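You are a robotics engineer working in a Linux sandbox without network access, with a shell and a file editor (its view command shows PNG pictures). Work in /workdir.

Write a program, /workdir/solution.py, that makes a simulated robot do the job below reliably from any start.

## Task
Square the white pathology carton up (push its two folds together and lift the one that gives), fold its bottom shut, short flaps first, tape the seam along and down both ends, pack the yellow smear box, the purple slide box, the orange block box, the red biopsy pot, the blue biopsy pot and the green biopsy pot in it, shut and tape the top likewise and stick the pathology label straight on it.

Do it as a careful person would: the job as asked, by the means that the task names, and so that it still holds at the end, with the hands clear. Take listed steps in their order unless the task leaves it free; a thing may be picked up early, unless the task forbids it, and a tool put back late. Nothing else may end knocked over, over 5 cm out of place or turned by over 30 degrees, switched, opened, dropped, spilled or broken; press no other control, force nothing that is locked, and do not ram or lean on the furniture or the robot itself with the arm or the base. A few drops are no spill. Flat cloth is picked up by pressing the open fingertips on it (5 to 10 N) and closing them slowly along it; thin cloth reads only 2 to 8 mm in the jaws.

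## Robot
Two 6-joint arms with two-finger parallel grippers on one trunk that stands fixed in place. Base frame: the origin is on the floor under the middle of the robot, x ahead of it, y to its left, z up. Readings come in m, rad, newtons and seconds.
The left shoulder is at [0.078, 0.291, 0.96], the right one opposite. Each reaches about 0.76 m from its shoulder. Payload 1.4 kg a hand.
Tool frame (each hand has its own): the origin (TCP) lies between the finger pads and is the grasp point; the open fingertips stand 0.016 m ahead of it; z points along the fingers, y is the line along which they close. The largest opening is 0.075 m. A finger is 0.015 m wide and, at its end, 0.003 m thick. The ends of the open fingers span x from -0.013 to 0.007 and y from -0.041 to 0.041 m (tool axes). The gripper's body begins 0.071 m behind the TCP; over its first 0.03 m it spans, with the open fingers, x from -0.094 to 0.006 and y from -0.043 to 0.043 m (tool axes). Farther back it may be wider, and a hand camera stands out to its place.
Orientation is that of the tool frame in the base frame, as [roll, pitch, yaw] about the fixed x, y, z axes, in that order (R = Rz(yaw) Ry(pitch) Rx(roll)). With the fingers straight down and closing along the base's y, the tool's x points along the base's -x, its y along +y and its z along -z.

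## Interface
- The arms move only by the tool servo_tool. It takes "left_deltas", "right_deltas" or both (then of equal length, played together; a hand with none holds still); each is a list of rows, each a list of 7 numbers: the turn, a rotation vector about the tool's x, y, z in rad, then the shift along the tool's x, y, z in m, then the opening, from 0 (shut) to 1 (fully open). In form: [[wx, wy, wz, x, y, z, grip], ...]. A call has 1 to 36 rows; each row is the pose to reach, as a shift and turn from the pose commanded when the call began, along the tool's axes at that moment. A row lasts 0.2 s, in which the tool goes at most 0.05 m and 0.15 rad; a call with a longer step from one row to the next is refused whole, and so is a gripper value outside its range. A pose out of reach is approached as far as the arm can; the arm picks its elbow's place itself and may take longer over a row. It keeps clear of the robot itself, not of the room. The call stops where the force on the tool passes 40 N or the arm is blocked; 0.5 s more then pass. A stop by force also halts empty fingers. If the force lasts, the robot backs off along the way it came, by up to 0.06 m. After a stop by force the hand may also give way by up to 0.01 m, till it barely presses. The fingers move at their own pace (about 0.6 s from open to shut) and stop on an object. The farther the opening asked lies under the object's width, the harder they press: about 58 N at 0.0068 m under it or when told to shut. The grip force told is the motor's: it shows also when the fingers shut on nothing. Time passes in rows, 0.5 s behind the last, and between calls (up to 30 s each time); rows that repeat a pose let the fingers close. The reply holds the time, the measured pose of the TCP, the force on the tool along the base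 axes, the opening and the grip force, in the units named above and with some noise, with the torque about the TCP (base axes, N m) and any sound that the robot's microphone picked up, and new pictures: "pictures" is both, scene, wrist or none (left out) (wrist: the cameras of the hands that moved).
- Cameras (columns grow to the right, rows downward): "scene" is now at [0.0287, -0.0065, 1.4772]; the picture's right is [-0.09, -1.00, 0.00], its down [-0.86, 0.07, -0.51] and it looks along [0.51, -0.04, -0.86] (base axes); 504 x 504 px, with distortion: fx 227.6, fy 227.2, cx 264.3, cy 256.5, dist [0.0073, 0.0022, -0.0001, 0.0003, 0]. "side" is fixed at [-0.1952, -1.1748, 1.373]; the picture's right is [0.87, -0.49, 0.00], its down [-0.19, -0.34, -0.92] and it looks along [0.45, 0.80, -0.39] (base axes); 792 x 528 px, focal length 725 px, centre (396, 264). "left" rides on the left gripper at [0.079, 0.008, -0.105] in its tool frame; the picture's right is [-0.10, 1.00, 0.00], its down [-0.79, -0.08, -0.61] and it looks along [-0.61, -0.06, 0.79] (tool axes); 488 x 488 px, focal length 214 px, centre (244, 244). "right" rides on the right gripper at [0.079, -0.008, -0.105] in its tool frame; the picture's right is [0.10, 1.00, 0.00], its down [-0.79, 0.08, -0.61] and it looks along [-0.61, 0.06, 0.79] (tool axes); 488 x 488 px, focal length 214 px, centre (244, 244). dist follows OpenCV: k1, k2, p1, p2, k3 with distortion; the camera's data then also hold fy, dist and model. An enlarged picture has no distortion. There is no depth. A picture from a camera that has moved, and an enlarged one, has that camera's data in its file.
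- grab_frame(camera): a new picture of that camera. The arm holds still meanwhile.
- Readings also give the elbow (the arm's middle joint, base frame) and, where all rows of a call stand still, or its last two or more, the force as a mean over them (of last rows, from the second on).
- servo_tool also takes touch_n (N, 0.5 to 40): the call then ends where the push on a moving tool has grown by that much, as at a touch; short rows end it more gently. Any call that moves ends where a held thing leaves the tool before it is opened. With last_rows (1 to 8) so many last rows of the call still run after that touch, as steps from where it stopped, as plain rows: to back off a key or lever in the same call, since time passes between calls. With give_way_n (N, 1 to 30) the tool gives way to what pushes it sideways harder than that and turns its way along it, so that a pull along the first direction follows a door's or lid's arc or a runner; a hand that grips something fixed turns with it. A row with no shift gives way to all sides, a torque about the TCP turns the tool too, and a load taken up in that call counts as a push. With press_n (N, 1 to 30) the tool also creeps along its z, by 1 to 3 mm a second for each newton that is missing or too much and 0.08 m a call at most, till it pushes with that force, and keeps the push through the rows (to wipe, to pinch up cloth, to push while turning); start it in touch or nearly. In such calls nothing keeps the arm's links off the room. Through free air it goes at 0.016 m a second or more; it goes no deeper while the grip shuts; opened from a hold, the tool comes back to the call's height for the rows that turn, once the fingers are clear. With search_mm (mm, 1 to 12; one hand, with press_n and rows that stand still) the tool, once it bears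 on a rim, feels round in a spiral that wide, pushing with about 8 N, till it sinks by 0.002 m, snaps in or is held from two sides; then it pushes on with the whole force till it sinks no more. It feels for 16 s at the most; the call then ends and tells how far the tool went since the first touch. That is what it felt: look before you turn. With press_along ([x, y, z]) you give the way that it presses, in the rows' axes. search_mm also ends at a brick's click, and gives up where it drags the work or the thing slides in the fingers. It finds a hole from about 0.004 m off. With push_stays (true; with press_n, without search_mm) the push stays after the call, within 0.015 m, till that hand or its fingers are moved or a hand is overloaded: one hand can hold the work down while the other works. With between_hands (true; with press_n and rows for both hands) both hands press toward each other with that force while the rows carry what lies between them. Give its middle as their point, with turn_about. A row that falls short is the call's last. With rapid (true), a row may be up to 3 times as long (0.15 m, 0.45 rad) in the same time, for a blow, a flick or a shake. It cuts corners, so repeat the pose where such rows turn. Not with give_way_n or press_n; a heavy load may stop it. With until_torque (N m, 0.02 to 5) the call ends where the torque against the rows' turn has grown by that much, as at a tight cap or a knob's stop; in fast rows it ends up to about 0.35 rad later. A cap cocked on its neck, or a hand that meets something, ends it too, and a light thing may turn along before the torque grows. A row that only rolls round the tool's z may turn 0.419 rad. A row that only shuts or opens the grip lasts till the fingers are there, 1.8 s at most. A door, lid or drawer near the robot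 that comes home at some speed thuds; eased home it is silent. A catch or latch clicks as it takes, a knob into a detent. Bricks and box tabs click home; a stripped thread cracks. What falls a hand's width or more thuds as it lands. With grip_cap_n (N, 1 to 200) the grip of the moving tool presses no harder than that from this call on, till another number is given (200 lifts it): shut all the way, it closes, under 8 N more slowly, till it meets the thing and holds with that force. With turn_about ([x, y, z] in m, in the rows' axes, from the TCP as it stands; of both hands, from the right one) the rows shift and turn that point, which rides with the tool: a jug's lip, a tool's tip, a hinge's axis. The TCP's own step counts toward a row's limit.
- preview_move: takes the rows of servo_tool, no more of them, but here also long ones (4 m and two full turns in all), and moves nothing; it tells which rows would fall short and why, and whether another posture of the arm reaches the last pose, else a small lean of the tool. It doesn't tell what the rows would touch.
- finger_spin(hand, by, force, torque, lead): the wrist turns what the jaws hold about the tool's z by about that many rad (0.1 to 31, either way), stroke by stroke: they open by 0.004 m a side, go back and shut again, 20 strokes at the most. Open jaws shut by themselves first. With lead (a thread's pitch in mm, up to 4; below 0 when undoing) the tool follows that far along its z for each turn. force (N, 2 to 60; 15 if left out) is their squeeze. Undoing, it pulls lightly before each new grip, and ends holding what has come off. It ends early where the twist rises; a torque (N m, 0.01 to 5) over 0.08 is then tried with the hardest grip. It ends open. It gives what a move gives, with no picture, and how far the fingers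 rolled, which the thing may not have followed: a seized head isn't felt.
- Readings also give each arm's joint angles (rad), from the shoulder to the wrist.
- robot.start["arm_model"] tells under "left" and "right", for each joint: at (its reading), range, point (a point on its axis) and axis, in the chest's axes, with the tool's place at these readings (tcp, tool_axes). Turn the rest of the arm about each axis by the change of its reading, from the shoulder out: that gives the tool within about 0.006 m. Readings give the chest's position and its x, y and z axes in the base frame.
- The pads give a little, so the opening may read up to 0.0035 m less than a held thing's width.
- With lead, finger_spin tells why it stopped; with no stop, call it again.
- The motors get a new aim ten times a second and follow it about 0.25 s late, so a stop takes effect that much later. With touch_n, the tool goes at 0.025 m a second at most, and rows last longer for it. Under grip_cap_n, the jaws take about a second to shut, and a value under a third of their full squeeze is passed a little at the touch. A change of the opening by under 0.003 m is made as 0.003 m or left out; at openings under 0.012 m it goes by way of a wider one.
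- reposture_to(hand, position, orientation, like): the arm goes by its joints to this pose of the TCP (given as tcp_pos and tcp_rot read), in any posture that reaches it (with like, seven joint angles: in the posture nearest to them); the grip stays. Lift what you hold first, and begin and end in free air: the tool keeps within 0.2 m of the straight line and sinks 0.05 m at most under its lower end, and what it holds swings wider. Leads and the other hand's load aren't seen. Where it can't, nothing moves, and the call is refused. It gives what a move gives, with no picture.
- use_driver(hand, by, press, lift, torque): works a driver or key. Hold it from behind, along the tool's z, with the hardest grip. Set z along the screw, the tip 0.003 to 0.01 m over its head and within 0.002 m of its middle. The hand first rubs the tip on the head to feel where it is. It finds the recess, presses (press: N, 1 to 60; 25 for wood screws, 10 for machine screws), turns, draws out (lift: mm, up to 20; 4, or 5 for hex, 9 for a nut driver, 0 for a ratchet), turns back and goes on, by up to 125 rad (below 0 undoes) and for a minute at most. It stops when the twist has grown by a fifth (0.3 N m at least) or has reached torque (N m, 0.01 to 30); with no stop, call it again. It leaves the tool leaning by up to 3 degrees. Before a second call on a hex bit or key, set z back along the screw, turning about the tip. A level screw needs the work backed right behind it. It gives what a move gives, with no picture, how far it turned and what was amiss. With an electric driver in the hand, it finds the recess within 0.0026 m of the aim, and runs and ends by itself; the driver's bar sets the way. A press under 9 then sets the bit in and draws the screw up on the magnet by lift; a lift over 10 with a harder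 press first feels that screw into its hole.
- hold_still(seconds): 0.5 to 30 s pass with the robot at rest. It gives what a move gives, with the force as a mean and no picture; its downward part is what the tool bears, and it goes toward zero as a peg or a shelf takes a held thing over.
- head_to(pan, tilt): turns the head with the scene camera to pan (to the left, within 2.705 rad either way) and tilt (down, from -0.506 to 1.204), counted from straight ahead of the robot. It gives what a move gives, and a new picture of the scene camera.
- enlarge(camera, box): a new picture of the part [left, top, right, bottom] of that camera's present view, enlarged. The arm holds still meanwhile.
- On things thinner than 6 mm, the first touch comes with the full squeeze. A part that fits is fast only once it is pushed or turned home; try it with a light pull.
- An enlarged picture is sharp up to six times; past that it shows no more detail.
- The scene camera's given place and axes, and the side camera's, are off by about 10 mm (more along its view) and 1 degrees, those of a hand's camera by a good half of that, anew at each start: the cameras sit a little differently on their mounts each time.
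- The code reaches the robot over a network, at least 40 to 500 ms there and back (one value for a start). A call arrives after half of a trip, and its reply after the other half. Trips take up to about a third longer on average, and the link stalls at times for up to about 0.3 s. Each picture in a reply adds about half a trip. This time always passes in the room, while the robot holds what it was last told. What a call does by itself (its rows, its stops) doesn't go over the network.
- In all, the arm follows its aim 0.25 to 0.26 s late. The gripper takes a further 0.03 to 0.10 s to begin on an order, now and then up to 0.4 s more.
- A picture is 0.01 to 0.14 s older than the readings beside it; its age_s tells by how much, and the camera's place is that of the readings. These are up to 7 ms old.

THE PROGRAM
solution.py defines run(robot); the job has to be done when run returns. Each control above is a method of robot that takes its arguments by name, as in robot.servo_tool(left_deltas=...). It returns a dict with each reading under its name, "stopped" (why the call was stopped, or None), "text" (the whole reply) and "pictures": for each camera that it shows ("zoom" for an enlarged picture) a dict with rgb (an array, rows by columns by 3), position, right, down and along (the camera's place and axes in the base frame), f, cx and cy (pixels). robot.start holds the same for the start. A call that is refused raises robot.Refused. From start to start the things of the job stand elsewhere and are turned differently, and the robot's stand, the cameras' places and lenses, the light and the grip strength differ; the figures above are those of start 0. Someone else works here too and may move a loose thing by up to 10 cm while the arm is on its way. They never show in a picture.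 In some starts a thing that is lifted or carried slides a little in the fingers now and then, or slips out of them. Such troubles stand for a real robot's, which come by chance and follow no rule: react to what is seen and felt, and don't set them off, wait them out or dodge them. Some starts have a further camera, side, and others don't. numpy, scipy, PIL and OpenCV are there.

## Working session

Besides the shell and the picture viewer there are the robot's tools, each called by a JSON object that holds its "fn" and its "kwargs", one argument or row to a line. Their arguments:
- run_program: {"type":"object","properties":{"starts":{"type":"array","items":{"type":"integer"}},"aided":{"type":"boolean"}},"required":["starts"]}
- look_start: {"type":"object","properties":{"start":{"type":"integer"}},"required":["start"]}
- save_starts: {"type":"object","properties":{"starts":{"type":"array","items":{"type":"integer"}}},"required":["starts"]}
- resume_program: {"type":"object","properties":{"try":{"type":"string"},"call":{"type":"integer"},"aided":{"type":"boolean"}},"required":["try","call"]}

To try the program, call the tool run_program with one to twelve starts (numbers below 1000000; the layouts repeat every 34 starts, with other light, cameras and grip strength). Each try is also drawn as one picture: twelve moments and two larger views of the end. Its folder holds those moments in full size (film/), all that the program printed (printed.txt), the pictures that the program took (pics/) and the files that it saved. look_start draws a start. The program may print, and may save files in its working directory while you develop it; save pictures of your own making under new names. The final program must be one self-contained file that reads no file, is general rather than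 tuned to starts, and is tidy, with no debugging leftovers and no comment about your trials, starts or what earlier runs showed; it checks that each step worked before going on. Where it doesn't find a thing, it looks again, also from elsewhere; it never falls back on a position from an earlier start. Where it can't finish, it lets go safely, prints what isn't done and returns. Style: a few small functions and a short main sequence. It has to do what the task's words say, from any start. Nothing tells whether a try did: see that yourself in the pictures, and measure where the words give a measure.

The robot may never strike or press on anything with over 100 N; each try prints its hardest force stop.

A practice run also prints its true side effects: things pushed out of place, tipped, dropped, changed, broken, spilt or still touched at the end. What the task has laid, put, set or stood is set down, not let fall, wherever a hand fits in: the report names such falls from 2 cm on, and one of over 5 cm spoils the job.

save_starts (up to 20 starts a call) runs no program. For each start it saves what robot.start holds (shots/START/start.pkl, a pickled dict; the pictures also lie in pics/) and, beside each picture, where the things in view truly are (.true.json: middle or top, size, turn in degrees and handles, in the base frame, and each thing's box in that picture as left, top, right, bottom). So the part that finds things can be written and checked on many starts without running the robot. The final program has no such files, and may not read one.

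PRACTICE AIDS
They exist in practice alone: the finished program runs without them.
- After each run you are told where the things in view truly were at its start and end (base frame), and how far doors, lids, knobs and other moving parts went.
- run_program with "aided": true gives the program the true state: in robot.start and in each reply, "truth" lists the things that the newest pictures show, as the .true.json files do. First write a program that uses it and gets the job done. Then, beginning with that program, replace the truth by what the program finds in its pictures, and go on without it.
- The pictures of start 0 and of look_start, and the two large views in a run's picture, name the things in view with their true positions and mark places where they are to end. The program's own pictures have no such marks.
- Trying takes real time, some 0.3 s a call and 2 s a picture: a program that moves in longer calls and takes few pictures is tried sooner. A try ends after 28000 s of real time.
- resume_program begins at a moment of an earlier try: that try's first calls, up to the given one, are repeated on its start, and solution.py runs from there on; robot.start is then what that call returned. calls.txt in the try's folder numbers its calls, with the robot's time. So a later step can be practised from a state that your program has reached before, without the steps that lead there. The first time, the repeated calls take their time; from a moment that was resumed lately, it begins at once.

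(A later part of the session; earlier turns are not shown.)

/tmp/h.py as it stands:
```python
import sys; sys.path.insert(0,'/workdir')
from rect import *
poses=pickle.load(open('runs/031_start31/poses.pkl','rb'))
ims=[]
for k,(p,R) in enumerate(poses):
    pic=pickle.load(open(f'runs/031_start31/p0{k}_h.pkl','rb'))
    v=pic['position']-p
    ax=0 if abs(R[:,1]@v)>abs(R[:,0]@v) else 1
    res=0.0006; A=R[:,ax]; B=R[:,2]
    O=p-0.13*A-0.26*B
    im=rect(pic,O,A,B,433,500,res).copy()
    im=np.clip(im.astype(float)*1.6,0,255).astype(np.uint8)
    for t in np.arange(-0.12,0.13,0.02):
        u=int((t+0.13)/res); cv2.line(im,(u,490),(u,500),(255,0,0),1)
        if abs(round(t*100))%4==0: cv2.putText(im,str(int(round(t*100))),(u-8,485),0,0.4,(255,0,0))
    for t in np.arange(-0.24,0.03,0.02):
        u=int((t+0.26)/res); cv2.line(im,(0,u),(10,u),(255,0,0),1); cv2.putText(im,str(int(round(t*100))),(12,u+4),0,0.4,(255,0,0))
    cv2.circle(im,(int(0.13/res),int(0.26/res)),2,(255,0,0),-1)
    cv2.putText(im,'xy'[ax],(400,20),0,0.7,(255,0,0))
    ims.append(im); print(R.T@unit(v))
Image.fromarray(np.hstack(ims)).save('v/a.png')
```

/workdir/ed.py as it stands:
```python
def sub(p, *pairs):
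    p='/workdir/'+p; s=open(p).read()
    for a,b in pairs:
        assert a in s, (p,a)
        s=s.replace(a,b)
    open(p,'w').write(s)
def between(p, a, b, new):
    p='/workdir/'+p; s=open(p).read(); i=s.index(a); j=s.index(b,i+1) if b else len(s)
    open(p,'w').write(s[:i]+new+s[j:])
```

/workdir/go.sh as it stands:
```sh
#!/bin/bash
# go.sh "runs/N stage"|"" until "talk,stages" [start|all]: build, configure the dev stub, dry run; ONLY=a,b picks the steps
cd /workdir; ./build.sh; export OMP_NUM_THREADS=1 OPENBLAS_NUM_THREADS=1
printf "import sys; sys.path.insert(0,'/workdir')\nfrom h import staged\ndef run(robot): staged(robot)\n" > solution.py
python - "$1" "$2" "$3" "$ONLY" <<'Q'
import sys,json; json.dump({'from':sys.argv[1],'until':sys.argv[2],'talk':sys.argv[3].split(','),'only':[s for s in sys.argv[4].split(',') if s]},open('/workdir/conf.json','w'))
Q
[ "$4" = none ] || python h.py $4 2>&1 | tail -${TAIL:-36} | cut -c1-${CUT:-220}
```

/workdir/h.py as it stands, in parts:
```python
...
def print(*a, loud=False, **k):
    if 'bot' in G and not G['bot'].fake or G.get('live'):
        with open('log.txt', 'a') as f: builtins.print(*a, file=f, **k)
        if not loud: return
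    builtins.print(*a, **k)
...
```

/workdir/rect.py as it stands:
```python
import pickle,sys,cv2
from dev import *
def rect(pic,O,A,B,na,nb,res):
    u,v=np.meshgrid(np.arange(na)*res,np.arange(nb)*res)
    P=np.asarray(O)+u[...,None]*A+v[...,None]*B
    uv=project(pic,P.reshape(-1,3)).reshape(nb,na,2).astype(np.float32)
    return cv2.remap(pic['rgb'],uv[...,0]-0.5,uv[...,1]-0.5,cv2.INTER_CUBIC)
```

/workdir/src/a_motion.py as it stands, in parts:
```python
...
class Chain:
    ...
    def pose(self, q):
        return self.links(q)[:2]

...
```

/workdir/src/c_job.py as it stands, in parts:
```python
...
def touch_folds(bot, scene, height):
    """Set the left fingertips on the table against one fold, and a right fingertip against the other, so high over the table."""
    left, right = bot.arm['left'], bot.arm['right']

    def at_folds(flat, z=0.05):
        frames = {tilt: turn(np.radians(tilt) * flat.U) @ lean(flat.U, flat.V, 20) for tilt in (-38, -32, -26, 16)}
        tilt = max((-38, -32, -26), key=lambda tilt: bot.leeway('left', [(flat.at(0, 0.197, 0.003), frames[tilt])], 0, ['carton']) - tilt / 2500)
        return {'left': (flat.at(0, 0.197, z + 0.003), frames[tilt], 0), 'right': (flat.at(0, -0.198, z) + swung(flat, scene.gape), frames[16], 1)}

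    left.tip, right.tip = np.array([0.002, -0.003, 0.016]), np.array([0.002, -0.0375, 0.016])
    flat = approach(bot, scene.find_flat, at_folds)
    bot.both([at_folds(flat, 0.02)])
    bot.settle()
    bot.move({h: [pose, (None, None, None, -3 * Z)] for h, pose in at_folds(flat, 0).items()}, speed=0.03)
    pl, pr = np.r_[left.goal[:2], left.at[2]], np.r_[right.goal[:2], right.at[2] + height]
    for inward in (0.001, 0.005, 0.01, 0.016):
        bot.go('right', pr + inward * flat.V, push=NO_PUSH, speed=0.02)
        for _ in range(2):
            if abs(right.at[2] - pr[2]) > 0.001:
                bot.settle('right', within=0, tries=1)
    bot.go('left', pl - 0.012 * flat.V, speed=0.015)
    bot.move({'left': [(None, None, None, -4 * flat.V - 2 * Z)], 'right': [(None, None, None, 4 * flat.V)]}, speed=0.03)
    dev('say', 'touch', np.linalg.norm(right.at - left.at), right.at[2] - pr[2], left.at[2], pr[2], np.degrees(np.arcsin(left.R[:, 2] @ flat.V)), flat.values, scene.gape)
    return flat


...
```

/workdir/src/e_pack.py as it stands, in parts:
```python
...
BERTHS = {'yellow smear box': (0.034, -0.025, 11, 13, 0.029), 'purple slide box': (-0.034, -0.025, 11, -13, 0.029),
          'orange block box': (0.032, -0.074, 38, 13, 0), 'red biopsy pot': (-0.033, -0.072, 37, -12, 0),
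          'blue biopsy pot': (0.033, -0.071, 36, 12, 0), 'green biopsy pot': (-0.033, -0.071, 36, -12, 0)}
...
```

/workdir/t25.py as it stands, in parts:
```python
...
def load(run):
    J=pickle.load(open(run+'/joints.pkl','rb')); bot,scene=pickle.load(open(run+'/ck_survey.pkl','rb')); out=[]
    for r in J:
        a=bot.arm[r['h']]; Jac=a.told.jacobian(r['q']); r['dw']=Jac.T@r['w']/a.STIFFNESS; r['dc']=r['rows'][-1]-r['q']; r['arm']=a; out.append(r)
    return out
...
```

```bash
cd /workdir && cat > t44.py <<'E'
import pickle,glob,sys
from h import *
for f in sorted(glob.glob(sys.argv[1]+'_start*/joints.pkl')):
    J=pickle.load(open(f,'rb'))
    L=[j for j in J if j['h']=='left' and j['line'].startswith('touch')]
    last=max(int(j['line'].split(':')[1]) for j in L) if L else 0
    out=[]
    bot,scene=pickle.load(open(f.replace('joints','ck_calR'),'rb')); a=bot.arm['left']; tip=np.array([0.002,-0.003,0.016])
    for j in L:
        if int(j['line'].split(':')[1])>=last-1:
            p,R=a.chain.pose(j['q']); p1,R1=a.chain.pose(j['wanted']); e=(p+R@tip-p1-R1@tip)*1000
            out.append(f"F{np.linalg.norm(j['w'][:3]):.0f} z{j['w'][2]:.0f} e{e[1]:.0f},{e[2]:.0f} t{np.degrees(np.arcsin(R[1,2])):.0f}"+('STOP' if j['stop'] else ''))
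    print(f[5:17],' | '.join(out))
E
python t44.py 'runs/11[12]'
```

```text
111_start101 F9 z1 e10,1 t-36 | F12 z-1 e8,2 t-36
111_start69/ F9 z4 e10,1 t-29 | F6 z-0 e3,3 t-30
111_start71/ F11 z8 e11,0 t-26 | F14 z9 e9,1 t-27
111_start74/ F15 z11 e11,-1 t-24 | F16 z11 e8,1 t-25
111_start77/ F15 z10 e11,-0 t-26 | F18 z10 e9,1 t-27 | F15 z10 e11,-0 t-23 | F16 z10 e8,1 t-23
111_start87/ F23 z16 e9,-0 t-25 | F24 z13 e7,1 t-26
111_start88/ F9 z2 e11,2 t-37 | F12 z-1 e8,2 t-38 | F9 z-0 e10,1 t-38 | F11 z-2 e5,2 t-39
111_start89/ F13 z11 e12,0 t-33 | F16 z8 e9,1 t-33
111_start91/ F17 z10 e10,-0 t-33 | F18 z8 e7,1 t-34
111_start93/ F11 z2 e11,1 t-25 | F10 z-0 e4,3 t-26
111_start96/ F14 z10 e12,-0 t-34 | F14 z7 e8,1 t-35 | F14 z11 e10,-0 t-35 | F16 z8 e7,1 t-35 | F13 z9 e13,-0 t-33 | F13 z8 e6,1 t-34 | F14 z10 e11,0 t-33 | F13 z8 e6,1 t-34 | F15 z11 e12,-0 t-33 | F15 z8 e8,1 t-33
111_start99/ F17 z12 e13,-0 t-27 | F18 z9 e5,1 t-28 | F19 z13 e11,0 t-29 | F15 z9 e4,2 t-29
112_start106 F29 z22 e11,0 t-24 | F1 z-1 e2,4 t-26STOP | F23 z17 e14,-0 t-18 | F2 z-1 e4,3 t-21STOP | F26 z20 e12,0 t-18 | F26 z17 e10,1 t-18
112_start109 F12 z9 e10,0 t-25 | F13 z8 e8,1 t-25Traceback (most recent call last):
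  File "/workdir/t44.py", line 8, in <module>
    bot,scene=pickle.load(open(f.replace('joints','ck_calR'),'rb')); a=bot.arm['left']; tip=np.array([0.002,-0.003,0.016])
                          ~~~~^^^^^^^^^^^^^^^^^^^^^^^^^^^^^^^^^^^^
FileNotFoundError: [Errno 2] No such file or directory: 'runs/112_start110/ck_calR.pkl'
```

```bash
cd /workdir && for s in 115 120; do echo "--- $s"; sed -n '/== stand2/,/== shorts2/p' runs/112_start$s/log.txt | grep -E "inside|RETRY|==|overfolded|carton2|ploughed" | cut -c1-250; done
```

```text
--- 115
== stand2 546
   89 low l[1 -2 -1]   91 inside 571   yellow[42 -6 10]t3
== yellow 577
   97 low l[4 2 0]   99 inside 353   yellow[41 -4 10]t3 purple[-28 2 15]t0
== purple 603
   105 low l[9 -5 15]   107 inside 681   yellow[36 -2 10]t3 purple[-30 2 15]t0 orange[30 -71 30]t25
== orange 636
   113 low l[-2 3 -1]   115 inside 402   yellow[38 -3 10]t3 purple[-31 1 16]t0 orange[39 -74 29]t22 red[-34 -71 22]t0
== red 670
== swap 690
== shift 710
   129 low l[2 2 0]   131 inside 404   yellow[-39 0 10]t3 purple[30 -6 15]t0 orange[-38 71 28]t22 red[35 66 21]t0 blue[32 -66 21]t0
== blue 743
   136 low l[1 3 0]   138 inside 370   yellow[-38 0 9]t3 purple[30 -6 15]t0 orange[-38 71 28]t22 red[35 66 21]t0 blue[32 -66 21]t0 green[-31 -70 21]t0
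== green 776
   142 ploughed  btf=1 ftf=-1 ltf=93 lw=89 rbf=90 rtf=-1 rw=89 [0.356, -0.011, 0.792] 101.0 90 r[-9 -11 -9]
   145 ploughed  btf=1 ftf=-1 lbf=90 ltf=49 lw=89 rtf=86 rw=89 [0.355, -0.008, 0.792] 101.0 90 l[-3 10 -3] r[-4 -3 -2]
   148 overfolded  bw=91 lbf=90 ltf=130 lw=89 rbf=90 rtf=121 rw=89 [0.355, -0.008, 0.792] 101.0 90 l[3 2 6] r[-2 -4 1]
   RETRY 834 shorts2 fold_sho:1466 the short flaps do not stay down
   153 overfolded  bw=91 lbf=90 ltf=130 lw=89 rbf=90 rtf=121 rw=89 [0.355, -0.008, 0.792] 101.0 90 l[1 0 5] r[-3 -3 -1]
== shorts2 869
--- 120
== stand2 713
   109 low l[-1 1 0]   111 inside 510   yellow[35 -4 10]t3
== yellow 746
   118 low l[10 -2 7]   120 inside 364   yellow[35 -4 10]t3 purple[-30 -6 14]t3
== purple 778
   127 low l[10 -8 19]   129 inside 630   yellow[33 -4 10]t3 purple[-30 -6 14]t3 orange[23 -73 30]t23
== orange 810
   136 low l[6 -3 11]   138 inside 314   yellow[33 -3 10]t3 purple[-31 -4 14]t3 orange[26 -73 28]t23 red[-39 -82 21]t0
== red 850
== swap 873
== shift 896
   152 low l[3 0 3]   154 inside 401   yellow[-34 5 10]t3 purple[30 6 14]t3 orange[-27 74 28]t23 red[41 82 21]t0 blue[29 -63 21]t0
== blue 936
   159 low l[5 0 3]   161 inside 350   yellow[-34 4 10]t3 purple[29 6 14]t3 orange[-27 75 28]t23 red[41 82 21]t0 blue[29 -63 21]t0 green[-33 -71 21]t0
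== green 968
   165 ploughed  btf=1 ftf=-1 ltf=92 lw=89 rbf=90 rtf=-1 rw=89 [0.361, -0.022, 0.792] 99.0 90 l[-4 0 -2] r[-4 1 -8]
   168 ploughed  btf=1 ftf=-1 lbf=90 ltf=47 lw=89 rtf=86 rw=89 [0.36, -0.018, 0.792] 99.0 90 l[-1 8 -3] r[-4 -2 -3]
   171 overfolded  bw=91 lbf=90 ltf=130 lw=89 rbf=90 rtf=120 rw=89 [0.36, -0.018, 0.792] 99.0 90 l[5 2 8] r[12 -5 3]
   RETRY 1034 shorts2 fold_sho:1466 the short flaps do not stay down
   176 overfolded  bw=91 lbf=90 ltf=130 lw=89 rbf=90 rtf=120 rw=89 [0.36, -0.018, 0.792] 99.0 90 l[4 0 6] r[13 -8 7]
== shorts2 1077
```

```bash
cd /workdir && for d in runs/11[12]_start*; do echo -n "${d:5:12} "; grep "inside" $d/log.txt | grep -o "yellow\[[^]]*\]t[0-9]* purple\[[^]]*\]t[0-9]*$" | head -1 | tr '\n' ' '; grep "inside" $d/log.txt | grep -o "yellow.*green.*" | tail -1; echo; done | grep -v '^$' | cut -c1-220
```

```text
111_start101 
111_start69 yellow[36 -4 10]t3 purple[-32 1 16]t0 yellow[-32 2 10]t3 purple[37 -5 15]t0 orange[-28 73 17]t0 red[38 61 21]t0 blue[32 -64 21]t0 green[-32 -58 21]t0
111_start71 yellow[38 7 10]t3 purple[-28 -4 14]t3 yellow[-38 -4 10]t3 purple[27 7 14]t3 orange[-34 72 17]t0 red[35 71 21]t0 blue[29 -63 21]t0 green[-34 -68 21]t0
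111_start74 yellow[34 -1 10]t3 purple[104 458 12]t0 yellow[-36 6 10]t3 purple[31 -1 15]t0 orange[-33 78 17]t0 red[34 67 21]t0 blue[31 -62 21]t0 green[-33 -60 21]t0
111_start77 yellow[30 -4 10]t3 purple[-34 6 14]t3 yellow[-38 1 9]t3 purple[31 -6 14]t3 orange[-7 72 23]t90 red[30 61 21]t0 blue[30 -67 21]t0 green[-34 -67 21]t0
111_start87 yellow[35 7 10]t3 purple[-28 5 14]t3 yellow[-38 -8 10]t3 purple[28 -4 14]t3 orange[-21 62 17]t0 red[38 65 21]t0 blue[38 -67 20]t86 green[-28 -88 21]t86
111_start88 yellow[35 -4 10]t3 purple[-28 -6 14]t3 yellow[-37 2 10]t3 purple[26 3 14]t3 orange[-30 73 17]t0 red[30 65 21]t0 blue[37 -66 21]t0 green[-32 -60 21]t0
111_start89 
111_start91 yellow[40 -5 10]t3 purple[-30 -8 14]t3 yellow[-41 2 10]t3 purple[30 5 14]t3 orange[-37 75 17]t0 red[31 66 21]t0 blue[29 -59 21]t0 green[-32 -69 21]t0
111_start93 yellow[39 -3 10]t3 purple[-29 5 14]t3 yellow[-41 2 10]t3 purple[28 -5 14]t3 orange[-29 73 17]t0 red[27 57 21]t0 blue[29 -67 21]t0 green[-29 -71 21]t0
111_start96 yellow[35 4 10]t3 purple[-32 -8 14]t3 yellow[-37 -5 10]t3 purple[31 6 14]t3 orange[-33 69 17]t0 red[35 79 21]t0 blue[32 -68 21]t0 green[-35 -65 21]t0
111_start99 yellow[39 0 11]t0 purple[-29 -4 14]t3 yellow[-40 3 11]t0 purple[28 7 14]t3 orange[-36 76 17]t0 red[29 69 21]t0 blue[32 -62 21]t0 green[-27 -60 21]t0
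112_start106 yellow[39 3 12]t0 purple[-28 -5 14]t3 yellow[-41 2 11]t0 purple[28 8 14]t3 orange[-33 76 17]t0 red[33 74 21]t0 blue[32 -58 21]t0 green[-30 -62 21]t0
112_start109 yellow[34 7 10]t3 purple[-34 -2 15]t0 yellow[-36 -4 10]t3 purple[33 3 16]t0 orange[-34 73 18]t0 red[33 64 22]t0 blue[30 -61 22]t0 green[-38 -64 22]t0
112_start110 
112_start112 yellow[37 -3 10]t3 purple[-31 -6 14]t3 yellow[-37 2 10]t3 purple[32 5 14]t3 orange[-33 74 17]t0 red[39 66 21]t0 blue[32 -72 21]t0 green[-38 -66 21]t0
112_start113 yellow[36 2 11]t0 purple[-31 4 14]t3 yellow[-31 -6 11]t0 purple[36 -6 14]t3 orange[-30 69 17]t0 red[37 67 21]t0 blue[34 -66 21]t0 green[-33 -66 21]t0
112_start115 yellow[41 -4 10]t3 purple[-28 2 15]t0 yellow[-38 0 9]t3 purple[30 -6 15]t0 orange[-38 71 28]t22 red[35 66 21]t0 blue[32 -66 21]t0 green[-31 -70 21]t0
112_start116 
112_start118 yellow[36 6 10]t3 purple[-34 3 15]t0 yellow[-33 -6 10]t3 purple[37 -4 14]t3 orange[-27 68 18]t0 red[41 65 22]t0 blue[34 -66 22]t0 green[-32 -68 22]t0
112_start119 yellow[30 3 11]t0 purple[-32 2 15]t0 yellow[-33 -2 11]t0 purple[31 -1 15]t0 orange[-30 72 17]t0 red[34 67 21]t0 blue[29 -62 21]t0 green[-33 -68 21]t0
112_start120 yellow[35 -4 10]t3 purple[-30 -6 14]t3 yellow[-34 4 10]t3 purple[29 6 14]t3 orange[-27 75 28]t23 red[41 82 21]t0 blue[29 -63 21]t0 green[-33 -71 21]t0
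112_start124 
112_start126 yellow[36 -2 10]t3 purple[-26 4 15]t0 yellow[-37 5 10]t3 purple[25 -2 16]t0 orange[-32 76 18]t0 red[33 63 22]t0 blue[29 -63 22]t0 green[-31 -62 22]t0
```

```bash
cd /workdir && python - <<'E'
from ed import *
sub('src/e_pack.py',("(0.032, -0.074, 38, 13, 0)","(0.032, -0.078, 38, 13, 0)"))
sub('src/c_job.py',("    for inward in (0.001, 0.005, 0.01, 0.016):","    for inward in (0.001, 0.005, 0.01, 0.015, 0.021):"),
("    bot.go('left', pl - 0.012 * flat.V, speed=0.015)\n","    bot.go('left', pl - 0.004 * flat.V, speed=0.015)\n"))
E
NOROUTE=1 CUT=330 TAIL=40 G=-0.012 S=0 ./go.sh "" rub "all" all
```

```text
1 | yellow more yel=11@
5 | gunturn rest=[30 -39 69]@0.013
6 | stand more stand=l[1 50 -20 0]@-0.0
19 | stick bend=64@(10, 0.0001)
20 | stick bend=48@(0, 0.0001)
23 | stand more stand=r[-1 55 0 1]@0.007 | longs more way0=7@l[1 -1 48] | yellow dev=5@lput_item:1969 | purple dev=7@lput_item:1973 | orange dev=5@lput_item:1969 | red dev=5@lput_item:1969 | blue dev=8@lput_item:1979 | green dev=8@lput_item:1979
25 | purple more pur=21@
26 | stand more stand=l[1 55 0 1]@0.002
28 | yellow more yel=11@
31 | orange more ora=-20@
32 | gunturn rest=[26 -10 -59]@0.009
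33 | gunturn rest=[35 -39 58]@0.012 | purple more tiltpur=-0.041@ | purple more pur=27@
```

```bash
cd /workdir && cat src/d_tape.py src/f_label.py
```

```text
# ---------------------------------------------------------------- the tape

GRIPPED = np.diag([1., -1, -1])
TAPING_HOLD = 0.05, GRIPPED
ROLLER = np.array([0.2345, -0.034, 0])


def gun_shape(place, axes):
    """Spheres that cover the tape gun, for a tool that is at place on its handle with these axes."""
    roll = [((0.126 + 0.04 * cosd(a), 0.025 + 0.04 * sind(a), z) for z in (-0.015, 0.015)) for a in range(0, 360, 45)]
    shape = beads(((-0.05, 0, 0), (0.07, 0, 0), 0.015), ((0.2345, -0.034, -0.016), (0.2345, -0.034, 0.016), 0.013),
                  ((0.07, 0, -0.023), (0.23, -0.03, -0.023), 0.006), *[(*ends, 0.014) for ends in roll])
    return np.column_stack([(shape[:, :3] - [place, 0, 0]) @ axes, shape[:, 3]])


def on_handle(gun, place, axes, up=0):
    """The right hand's pose on the handle of the lying gun."""
    return gun.at(place, 0, up), gun.axes @ axes


def handle_leeway(bot, place, axes, *guns):
    return bot.leeway('right', [on_handle(gun, place, axes, up) for gun in guns for up in (0, 0.05)], 0.9, GUN)


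def carrying(bot, *guns):
    """The hold (place, axes) from behind the handle with which the hand best reaches the gun at these poses."""
    holds = {pitch: (0.03, lean(*np.eye(3)[:2], pitch)) for pitch in (0, 15, -15, 30, -30, 42)}
    return holds[max(holds, key=lambda pitch: handle_leeway(bot, *holds[pitch], *guns) - abs(pitch) / 4000)]


def take_gun(bot, scene, hold):
    """Lift the gun by its handle; hold gives the hold for the gun's pose."""
    arm = bot.arm['right']
    arm.tip = np.zeros(3)
    for _ in range(3):
        gun = approach(bot, scene.find_gun, lambda gun: {'right': (*on_handle(gun, *hold(gun), 0.05), 0.9)},
                       lambda: scene.close_up(scene.hand_view('right'), gun_wire, scene.gun))
        scene.hold = place, axes = hold(gun)
        bot.go('right', *on_handle(gun, place, axes), speed=0.06)
        bot.settle('right')
        bot.go('right', grip=0, rest=4, grip_cap_n=200)
        if arm.holds(0.022):
            arm.take(4.1, np.array([0.117 - place, 0.01, 0]) @ axes, gun_shape(place, axes))
            bot.go('right', *on_handle(gun, place, axes, 0.035), speed=0.08)
            if arm.holds(0.022):
                for name in GUN:
                    del bot.things[name]
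                return
        arm.drop()
        bot.move({'right': [(None, None, 0.9), (None,), on_handle(gun, place, axes, 0.06)]})
    raise Trouble('the tape gun does not stay in the hand')


def lay_gun(bot, scene, gun):
    put_down(bot, 'right', *on_handle(gun, *scene.hold), 0.8)
    scene.expect_gun(gun)


def gun_rest(bot, scene):
    """A free place where the hand can lay the gun down and take it the other way round."""
    arm = bot.arm['right']
    radius, facing, roll = grid(np.arange(0.24, 0.45, 0.02), np.arange(-90, 50, 3), [-104, -90, -76, 76, 90, 104]).T
    places = np.column_stack([arm.chain.points[0, :2] + radius[:, None] * np.column_stack([cosd(facing), sind(facing)]), facing + roll])
    points = np.vstack([patch(0.06, 0.055) + [0.13, 0.025, 0], patch(0.04, 0.025) + [0.21, -0.025, 0], patch(0.06, 0.025)]) + (TABLE + 0.025) * Z
    work = [scene.spot(pose).block(0.085, 0.125, 0, 1) for pose in (FOLDING, TAPING)]
    room = scene.room(poses_spread(places, points), np.arange(len(points)) < 81, [scene.box.block(0.08, 0.115, -1, 1), bot.things['feeder'], *work])
    cost = 10 * (0.045 - room).clip(0) + 0.2 * np.linalg.norm(places[:, :2] - scene.home.top[:2], axis=1)
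    with arm.bare():
        for values in places[cost.argsort()[:400]]:
            gun = Pose(values, values[2], TABLE + 0.029)
            if all(handle_leeway(bot, *hold, gun) > 0.003 for hold in (TAPING_HOLD, scene.hold)):
                dev('rest', gun.values, room[(places == values).all(1)][0])
                return gun
    raise Trouble('there is no room to turn the tape gun')


def turn_gun(bot, scene):
    """Lay the gun so that the hand can take it the other way round, which the wrist needs for taping."""
    take_gun(bot, scene, lambda gun: carrying(bot, gun))
    scene.home = scene.home if scene.rest else scene.gun
    scene.rest = gun_rest(bot, scene)
    lay_gun(bot, scene, scene.rest)


def fetch_gun(bot, scene):
    def hold(gun):
        if handle_leeway(bot, *TAPING_HOLD, gun) < -0.012:
            raise Unseen('the tape gun does not lie ready')
        return TAPING_HOLD

    try:
        take_gun(bot, scene, hold)
    except Unseen:
        turn_gun(bot, scene)
        take_gun(bot, scene, hold)


def return_gun(bot, scene):
    """Put the gun back where it lay when it was first taken."""
    for _ in range(3):
        take_gun(bot, scene, lambda gun: carrying(bot, gun, scene.home))
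        lay_gun(bot, scene, scene.home)
        bot.park()
        if scene.find_gun().off(scene.home) < 0.045:
            return
    raise Trouble('the tape gun is not back in its place')


def roll_along(bot, stops, into, force, drag=NO_PUSH):
    """Roll the tape on along a face through the stops (p, R), at the depth that is felt."""
    arm = bot.arm['right']
    for p, R in stops:
        bot.go('right', p + into * ((arm.goal - p) @ into), R, push=force * into + drag, speed=0.04, rest=0)
        arm.learn(into)
        dev('roll', arm.at - p)
        if abs((arm.goal - p) @ into) > 0.035:
            raise Trouble('the roller has lost the carton')


def tape_up(bot, box, gun):
    """Roll the tape up the right end, and bring the roller round the edge without pressing on it."""
    arm, V = bot.arm['right'], box.V
    R = gun(next((tilt for tilt in (-25, -22) if arm.reaches((box.at(0, -0.15, -0.047), gun(tilt)), (box.at(0, -0.135, 0.02), gun(tilt)))), -19))
    bot.go('right', box.at(0, -0.15, -0.047), R, speed=0.1)
    bot.settle('right', tries=3)
    bot.go('right', box.at(0, -0.128, -0.05), speed=0.04)
    roll_along(bot, [(box.at(0, -0.125, z), R) for z in (-0.05, -0.04, -0.03, -0.02, -0.01)], V, 7)
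    p = arm.goal
    bot.move({'right': [(p + 0.01 * Z, None, None, 4 * V), (p + 0.02 * Z, None, None, V), (p + 0.034 * Z + 0.004 * V, None, None, NO_PUSH)]}, speed=0.03)
    bot.settle('right', within=0.006)
    bot.go('right', p + 0.034 * Z + 0.024 * V, speed=0.03)
    bot.settle('right', within=0.006)


def hold_down(bot, box, u, v, skew, pitch, tilt):
    """Move the left fingers to another place on the carton's top, and hold it down there."""
    askew = box.moved(0, 0, 0, skew)
    bot.move({'left': [(None, None, None, NO_PUSH), (bot.arm['left'].goal + 0.025 * Z,),
                       (box.at(u, v, 0.03), lean(-askew.V, askew.U, pitch, tilt), 0), (box.at(u, v, 0.015),)]}, speed=0.08)
    bot.settle('left')
    bot.move({'left': [(box.at(u, v, 0.003),), (None, None, None, -18 * Z)]}, speed=0.04)


def tape_along(bot, box, gun):
    """Roll the tape along the seam. The left fingers make room, and then hold near the seam again, lest the carton turn round them."""
    roll_along(bot, [(box.at(0, -0.098, 0.014), gun(-25))], -Z, 3)
    roll_along(bot, [(box.at(0, v, 0.014), gun(-25)) for v in (-0.096, -0.08, -0.06, -0.04, -0.02)], -Z, 8)
    hold_down(bot, box, 0.063, 0.065, -18, 56, -45)
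    dev('beside')
    roll_along(bot, [(box.at(0, v, 0.014), gun(tilt)) for v, tilt in ((0, -20), (0.02, -10), (0.04, 0), (0.06, 15), (0.08, 28), (0.098, 38))], -Z, 8)
    hold_down(bot, box, 0.023, 0.028, -35, 62, -35)
    dev('behind')


def tape_down(bot, box, gun):
    """Bring the roller round the far edge, roll the tape down the left end, and tilt the gun until its blade cuts."""
    arm, V = bot.arm['right'], box.V
    p = arm.goal
    steep = max(tilt for tilt in (46, 50, 54, 58) if tilt == 46 or arm.reaches((box.at(0, 0.11, -0.065), gun(tilt)), (box.at(0, 0.13, -0.02), gun(tilt))))
    dev('say', 'steep', steep)
    bot.move({'right': [(p + 0.008 * V, None, None, -3 * Z), (p + 0.02 * V, None, None, NO_PUSH)]}, speed=0.03)
    for beyond in (0.035, 0.047, 0.059):
        bot.go('right', p + beyond * V - 0.006 * Z, gun(46), push=NO_PUSH, speed=0.03)
        bot.track([{'right': (p + beyond * V - 0.03 * Z, gun(steep), None, NO_PUSH)}], speed=0.03, within=0.003, most=3)
        dev('roll', arm.at - arm.goal)
        if arm.at[2] < p[2] - 0.02:
            break
    down = (arm.goal - box.top)[2]
    bot.go('left', push=4 * V - 18 * Z)
    for force in (2, 6):
        roll_along(bot, [(box.at(0, 0.125, down), gun(steep))], -V, force)
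    roll_along(bot, [(box.at(0, 0.125, down - z), gun(steep)) for z in (0.005, 0.012, 0.02, 0.03, 0.04)], -V, 6, -1.5 * Z)
    dev('rolled')
    for tilt in (48, 40, 32, 24):
        bot.go('right', R=gun(tilt), push=-4 * V, spin=0.3)
        dev('cut', tilt)
        if bot.heard('snap'):
            break
    bot.move({'right': [(None, None, None, NO_PUSH), (arm.goal + 0.02 * V, gun(42)), (arm.goal + 0.02 * V + 0.1 * Z, gun(20))]}, speed=0.08)


def tape(bot, scene):
    """Hold the long flaps shut, and run one strip up the right end, along the seam and down the left end."""
    def gun(tilt):
        aside = np.interp(tilt, [38, 55], [0, 1]) * np.interp(box.top[2], [UPRIGHT, UPTURNED], [6, -1])
        return turn(np.radians(aside) * box.V) @ np.column_stack([-Z, -box.V, -box.U]) @ yawed(tilt) @ lie.T

    left, right = bot.arm['left'], bot.arm['right']
    shift_box(bot, scene, TAPING, 0.03)
    bot.park('right')
    box = hold_shut(bot, scene)
    fetch_gun(bot, scene)
    right.tip, lie = GRIPPED @ (ROLLER - [TAPING_HOLD[0], 0, 0]), GRIPPED
    bot.travel('right', box.at(-0.1, -0.17, -0.01), gun(-25), speed=0.18)
    middle, lie = scene.sight_gun(*TAPING_HOLD)
    right.tip, lie = middle + lie @ ROLLER, GRIPPED @ turn(turn_of(GRIPPED @ lie) / 2)
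    dev('roller')
    tape_up(bot, box, gun)
    tape_along(bot, box, gun)
    scene.taped = True
    tape_down(bot, box, gun)
    dev('taped')
    bot.move({'left': [(None, None, None, NO_PUSH), (left.goal + 0.03 * Z,), (left.goal + 0.04 * Z + 0.07 * box.U,)]})
    bot.park('left')
    lay_gun(bot, scene, scene.rest)
    bot.park()
    if not scene.shows_tape():
        raise Trouble('the seam is not taped')


# ---------------------------------------------------------------- the label

LABEL_U = -0.034


def label_grip(along, bend, slant):
    """Tool frame that pinches the end of a label, slanting in from its left, and bends that end up."""
    ahead, up = cosd(bend) * along - sind(bend) * Z, sind(bend) * along + cosd(bend) * Z
    z = cosd(slant) * ahead - sind(slant) * np.cross(Z, along)
    return frame(z, np.cross(up, z))


def take_label(bot, scene):
    """Pinch the label's free end, as flat as the arm can, and peel it off."""
    arm = bot.arm['right']

    def way_in(label):
        for most, bend, slant in itertools.product((1e-4, 0.003, 0.006), (40, 48, 56, 64, 72), (10, 0, 22)):
            R = label_grip(label.U, bend, slant)
            p = label.at(0.014 * cosd(bend) + 0.018 * sind(bend) - 0.057, 0, 0.018 * cosd(bend) - 0.014 * sind(bend))
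            way = [(p - back * R[:, 2] + up * Z, R, 0.8) for back, up in ((0.04, 0.03), (0.03, 0), (0, 0))]
            postures = (arm.posture(*pose[:2], most) for pose in way + [(p + 0.13 * Z + 0.03 * label.U, R)])
            if all(q is not None and arm.chain.slack(q) + 20 * most > 0.08 and bot.clearance('right', q, 0.8, ['feeder']) > 0.005 for q in postures):
                dev('say', 'bend', bend, slant, most)
                scene.slant = slant
                return way
        raise Trouble('the label is out of reach')

    bot.park()
    arm.tip = TIP
    label = approach(bot, scene.find_label, lambda label: {'right': way_in(label)[0]},
                     lambda: scene.close_up(scene.hand_view('right'), label_wire, scene.label))
    bot.move({'right': way_in(label)[1:]}, speed=0.05)
    bot.settle('right')
    dev('peek', 'at', arm.at, 0.16, 'side')
    bot.go('right', grip=0.35, grip_cap_n=200)
    bot.go('right', arm.goal + 0.009 * Z, rest=2)
    bot.go('right', arm.goal + 0.003 * Z, grip=0, rest=5)
    dev('peek', 'shut', arm.at, 0.16, 'side')
    bot.go('right', arm.goal + 0.118 * Z + 0.03 * label.U, speed=0.05)
    dev('peek', 'up', arm.at - 0.03 * Z, 0.2, 'side')
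    across, _, along = turn([0, np.radians(scene.slant), 0]).T
    arm.take(0, NO_PUSH, beads(*[(TIP + side * across, TIP + side * across + 0.1 * along, 0.015) for side in (-0.03, 0.03)]))


def over_label(place):
    return place.at(0, 0, 0.03), lean(-place.U, -place.V, 32), 0


def press_label(bot, place):
    """Press the shut left fingertips on a place of the label."""
    bot.arm['left'].tip = TIP
    bot.travel('left', *over_label(place))
    bot.settle('left')
    bot.move({'left': [(place.at(0, 0, 0.002),), (None, None, None, -7 * Z)]}, speed=0.04)


def leave_label(bot):
    bot.move({'left': [(None, None, None, NO_PUSH), (bot.arm['left'].goal + 0.05 * Z,)]}, speed=0.06)
    bot.park()


def stick_label(bot, scene):
    """Set the label's far end on the near flap and hold it there, lower the rest and draw the fingers out from under it."""
    arm = bot.arm['right']

    def laid(box, slope, up=0):
        return box.at(LABEL_U, 0.057 - 0.099 * cosd(slope), 0.004 + 0.099 * sind(slope) + up), label_grip(box.V, 45, scene.slant), 0

    if not len(arm.cargo):
        take_label(bot, scene)
    box = approach(bot, scene.find_box, lambda box: {'right': laid(box, 52, 0.025)})
    arm.drop()
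    shift, twist = scene.sight_label(arm.goal, box.V, 52)
    dev('say', shift, twist, str(bot.T['pathology label']))
    way = [(p - shift, turn(-twist) @ R) for p, R, _ in [laid(box, 52, 0.012)] + [laid(box, slope) for slope in (52, 40, 28, 16, 6)]]
    bot.move({'right': way[:1]}, speed=0.05)
    bot.settle('right', within=0.0015, tries=3)
    bot.move({'right': way[1:-1]}, speed=0.03)
    press_label(bot, box.moved(LABEL_U, 0.038, 0.0025, 90))
    bot.move({'right': way[-1:]}, speed=0.03)
    dev('peek', 'laid', box.top, 0.3, 'side')
    bot.go('right', grip=0.25, rest=4)
    out = arm.goal - 0.035 * unit(arm.R[:, 2] * [1, 1, 0])
    bot.move({'right': [(out,), (out + 0.04 * Z,)]}, speed=0.04)
    leave_label(bot)


def rub_label(bot, scene):
    """Press the label on in its middle, then rub it all over with the fingertips."""
    bot.use(TIP)
    label = approach(bot, scene.find_stuck_label, lambda label: {'left': over_label(label)})
    press_label(bot, label)
    strokes = [(-0.05, 0), (0.05, 0)] + [(u * way, v) for v, way in ((0.026, 1), (0.009, -1), (-0.009, 1), (-0.026, -1)) for u in (0.05, -0.05)]
    bot.move({'left': [(label.at(u, v, 0.002),) for u, v in strokes]}, speed=0.04)
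    dev('peek', 'rubbed', label.top, 0.3, 'side')
    leave_label(bot)
    if abs(wrap(scene.find_stuck_label().angle - scene.box.angle - 90)) > 5:
        raise Trouble('the label is not straight')
    dev('say', str(bot.T['pathology label']))
```

{"fn": "run_program", "kwargs": {
  "starts": [110,116,124,106,120,129,131,132,130,121,111,123],
  "aided": true
}}

```text
start 110: the program ran to its end; ended at 1679 s after 1096 calls; force stops 0; side effects: none; picture: runs/113_start110/film.png
truly, at the start (base frame, m): white pathology carton middle [0.458, -0.01, 0.742], turned -104.0 degrees; yellow smear box middle [0.508, 0.379, 0.755], turned -172.0 degrees; white pathology carton inside top [0.414, 0.001, 0.818], turned -104.0 degrees; purple slide box middle [0.525, 0.21, 0.759], turned -171.0 degrees; orange block box middle [0.516, 0.295, 0.761], turned -178.0 degrees; red biopsy pot middle [0.43, 0.201, 0.765], turned -174.0 degrees; blue biopsy pot middle [0.422, 0.285, 0.765], turned -174.0 degrees; green biopsy pot middle [0.414, 0.37, 0.765], turned -174.0 degrees; pathology label middle [0.427, -0.543, 0.815], turned -106.0 degrees; white pathology carton back bottom flap middle [0.335, -0.134, 0.751], turned to 0.0 degrees (shut 90.0, open 0.0); white pathology carton front bottom flap middle [0.371, 0.011, 0.742], turned to 0.0 degrees (shut 90.0, open 0.0); white pathology carton left bottom flap middle [0.384, 0.045, 0.748], turned to 0.0 degrees (shut 90.0, open 0.0); white pathology carton right bottom flap middle [0.33, -0.169, 0.744], turned to -0.0 degrees (shut 90.0, open 0.0); white pathology carton back wall middle [0.421, -0.156, 0.751], turned to 178.0 degrees (shut 90.0, open 0.0); white pathology carton left wall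 middle [0.466, 0.024, 0.748], turned to 2.0 degrees (shut 90.0, open 0.0); white pathology carton right wall middle [0.413, -0.19, 0.744], turned to 2.0 degrees (shut 90.0, open 0.0)
truly, at the end (base frame, m): white pathology carton middle [0.437, 0.019, 0.792], turned 89.0 degrees; yellow smear box middle [0.477, 0.023, 0.756], turned -91.0 degrees; white pathology carton inside top [0.514, 0.018, 0.748], turned 89.0 degrees; purple slide box middle [0.551, 0.017, 0.762], turned -90.0 degrees; orange block box middle [0.485, 0.095, 0.764], turned -93.0 degrees; red biopsy pot middle [0.553, 0.088, 0.768], turned -25.0 degrees; blue biopsy pot middle [0.547, -0.045, 0.768], turned -173.0 degrees; green biopsy pot middle [0.48, -0.047, 0.768], turned 158.0 degrees; pathology label middle [0.481, 0.014, 0.846], turned -1.0 degrees; label feeder middle [0.452, -0.55, 0.777], turned -106.0 degrees; red tape gun middle [0.491, -0.37, 0.769], turned -7.0 degrees; specimen tray middle [0.477, 0.291, 0.746], turned -174.0 degrees
truly, parts that move: white pathology carton back bottom flap turns from 90 (shut) to 0 (open) degrees: 0 at the start, -14.6 to 90.3 on the way, 90 at the end; white pathology carton front bottom flap turns from 90 (shut) to 0 (open) degrees: 0 at the start, 0 to 90.3 on the way, 90 at the end; white pathology carton left bottom flap turns from 90 (shut) to 0 (open) degrees: 0 at the start, 0 to 148.4 on the way, 89.7 at the end; white pathology carton right bottom flap turns from 90 (shut) to 0 (open) degrees: -0 at the start, -0 to 139.4 on the way, 89.7 at the end; white pathology carton back wall turns from 90 (shut) to 0 (open) degrees: 178 at the start, 45 to 178 on the way, 91 at the end; white pathology carton left wall turns from 90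 (shut) to 0 (open) degrees: 2 at the start, 2 to 135 on the way, 89 at the end; white pathology carton right wall turns from 90 (shut) to 0 (open) degrees: 2 at the start, 2 to 135 on the way, 89 at the end; white pathology carton left top flap turns from 90 (shut) to 0 (open) degrees: 0 at the start, -1.7 to 130 on the way, 89.9 at the end

start 116: the program ran to its end; ended at 1744 s after 1133 calls; force stops 0; side effects: none; picture: runs/113_start116/film.png
truly, at the start (base frame, m): white pathology carton middle [0.47, 0.032, 0.742], turned -78.0 degrees; yellow smear box middle [0.385, 0.374, 0.755], turned -71.0 degrees; white pathology carton inside top [0.427, 0.023, 0.818], turned -78.0 degrees; purple slide box middle [0.547, 0.423, 0.759], turned -70.0 degrees; orange block box middle [0.466, 0.399, 0.761], turned -77.0 degrees; red biopsy pot middle [0.575, 0.333, 0.765], turned -73.0 degrees; blue biopsy pot middle [0.494, 0.308, 0.765], turned -73.0 degrees; green biopsy pot middle [0.412, 0.283, 0.765], turned -73.0 degrees; pathology label middle [0.495, -0.501, 0.815], turned -81.0 degrees; white pathology carton front bottom flap middle [0.384, 0.013, 0.742], turned to 0.0 degrees (shut 90.0, open 0.0); specimen tray middle [0.478, 0.36, 0.746], turned -73.0 degrees; white pathology carton left bottom flap middle [0.38, 0.048, 0.748], turned to 0.0 degrees (shut 90.0, open 0.0); white pathology carton back bottom flap middle [0.415, -0.133, 0.751], turned to 0.0 degrees (shut 90.0, open 0.0); white pathology carton right bottom flap middle [0.427, -0.167, 0.744], turned to -0.0 degrees (shut 90.0, open 0.0); white pathology carton left wall middle [0.463, 0.066, 0.748], turned to 2.0 degrees (shut 90.0, open 0.0); white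 pathology carton back wall middle [0.502, -0.114, 0.751], turned to 178.0 degrees (shut 90.0, open 0.0)
truly, at the end (base frame, m): white pathology carton middle [0.427, 0.013, 0.792], turned 87.0 degrees; yellow smear box middle [0.468, 0.015, 0.756], turned 89.0 degrees; white pathology carton inside top [0.504, 0.01, 0.748], turned 87.0 degrees; purple slide box middle [0.533, 0.014, 0.76], turned -92.0 degrees; orange block box middle [0.474, 0.088, 0.764], turned 86.0 degrees; red biopsy pot middle [0.546, 0.079, 0.768], turned 78.0 degrees; blue biopsy pot middle [0.525, -0.058, 0.768], turned -77.0 degrees; green biopsy pot middle [0.462, -0.058, 0.768], turned -81.0 degrees; pathology label middle [0.465, 0.01, 0.846], turned -3.0 degrees; label feeder middle [0.521, -0.497, 0.777], turned -81.0 degrees; specimen tray middle [0.478, 0.36, 0.746], turned -73.0 degrees; red tape gun middle [0.51, -0.328, 0.769], turned 7.0 degrees
truly, parts that move: white pathology carton front bottom flap turns from 90 (shut) to 0 (open) degrees: 0 at the start, -1.1 to 90.3 on the way, 90 at the end; white pathology carton left bottom flap turns from 90 (shut) to 0 (open) degrees: 0 at the start, 0 to 148 on the way, 89.7 at the end; white pathology carton back bottom flap turns from 90 (shut) to 0 (open) degrees: 0 at the start, -13.2 to 90.3 on the way, 90 at the end; white pathology carton right bottom flap turns from 90 (shut) to 0 (open) degrees: -0 at the start, -0 to 139.2 on the way, 89.7 at the end; white pathology carton left wall turns from 90 (shut) to 0 (open) degrees: 2 at the start, 2 to 135 on the way, 89.1 at the end; white pathology carton back wall turns from 90 (shut) to 0 (open) degrees: 178 at the start, 45 to 178 on the way, 90.9 at the end; white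 pathology carton right wall turns from 90 (shut) to 0 (open) degrees: 2 at the start, 2 to 135 on the way, 89.1 at the end; white pathology carton left top flap turns from 90 (shut) to 0 (open) degrees: 0 at the start, -1.7 to 130 on the way, 89.9 at the end

start 124: the program ran to its end; ended at 1868 s after 1107 calls; force stops 0; side effects: none; picture: runs/113_start124/film.png
truly, at the start (base frame, m): white pathology carton middle [0.435, 0.005, 0.742], turned -86.0 degrees; yellow smear box middle [0.358, 0.244, 0.755], turned -16.0 degrees; white pathology carton inside top [0.391, 0.002, 0.818], turned -86.0 degrees; purple slide box middle [0.41, 0.405, 0.759], turned -15.0 degrees; orange block box middle [0.384, 0.324, 0.761], turned -22.0 degrees; red biopsy pot middle [0.501, 0.376, 0.765], turned -18.0 degrees; blue biopsy pot middle [0.474, 0.295, 0.765], turned -18.0 degrees; green biopsy pot middle [0.448, 0.214, 0.765], turned -18.0 degrees; pathology label middle [0.463, -0.528, 0.815], turned -91.0 degrees; white pathology carton back bottom flap middle [0.357, -0.151, 0.751], turned to 0.0 degrees (shut 90.0, open 0.0); white pathology carton right bottom flap middle [0.363, -0.185, 0.744], turned to -0.0 degrees (shut 90.0, open 0.0); white pathology carton front bottom flap middle [0.347, -0.001, 0.742], turned to 0.0 degrees (shut 90.0, open 0.0); white pathology carton back wall middle [0.445, -0.145, 0.751], turned to 178.0 degrees (shut 90.0, open 0.0); white pathology carton left bottom flap middle [0.348, 0.034, 0.748], turned to 0.0 degrees (shut 90.0, open 0.0); white pathology carton left wall middle [0.433, 0.04, 0.748], turned to 2.0 degrees (shut 90.0, open 0.0); specimen tray middle [0.422, 0.312, 0.746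], turned -18.0 degrees
truly, at the end (base frame, m): white pathology carton middle [0.438, 0.014, 0.792], turned 92.0 degrees; yellow smear box middle [0.479, 0.011, 0.756], turned 96.0 degrees; white pathology carton inside top [0.514, 0.017, 0.748], turned 92.0 degrees; purple slide box middle [0.541, 0.024, 0.76], turned 93.0 degrees; orange block box middle [0.48, 0.083, 0.764], turned 96.0 degrees; red biopsy pot middle [0.544, 0.086, 0.768], turned 138.0 degrees; blue biopsy pot middle [0.548, -0.041, 0.768], turned -14.0 degrees; green biopsy pot middle [0.485, -0.049, 0.768], turned -25.0 degrees; pathology label middle [0.487, 0.011, 0.846], turned 3.0 degrees; label feeder middle [0.489, -0.529, 0.777], turned -91.0 degrees; red tape gun middle [0.427, -0.346, 0.769], turned -16.0 degrees; specimen tray middle [0.422, 0.312, 0.746], turned -18.0 degrees
truly, parts that move: white pathology carton back bottom flap turns from 90 (shut) to 0 (open) degrees: 0 at the start, -13.2 to 90.3 on the way, 90 at the end; white pathology carton right bottom flap turns from 90 (shut) to 0 (open) degrees: -0 at the start, -0.1 to 142.6 on the way, 89.7 at the end; white pathology carton front bottom flap turns from 90 (shut) to 0 (open) degrees: 0 at the start, -0.6 to 90.3 on the way, 90 at the end; white pathology carton back wall turns from 90 (shut) to 0 (open) degrees: 178 at the start, 45 to 178 on the way, 91.1 at the end; white pathology carton left bottom flap turns from 90 (shut) to 0 (open) degrees: 0 at the start, 0 to 146.6 on the way, 89.7 at the end; white pathology carton left wall turns from 90 (shut) to 0 (open) degrees: 2 at the start, 2 to 135 on the way, 88.9 at the end; white pathology carton back top flap turns from 90 (shut) to 0 (open) degrees: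 0 at the start, -0.8 to 90.3 on the way, 90.2 at the end; white pathology carton left top flap turns from 90 (shut) to 0 (open) degrees: 0 at the start, -3.4 to 130 on the way, 89.9 at the end

start 106: the program ran to its end; ended at 1820 s after 1155 calls; force stops 0; side effects: none; picture: runs/113_start106/film.png
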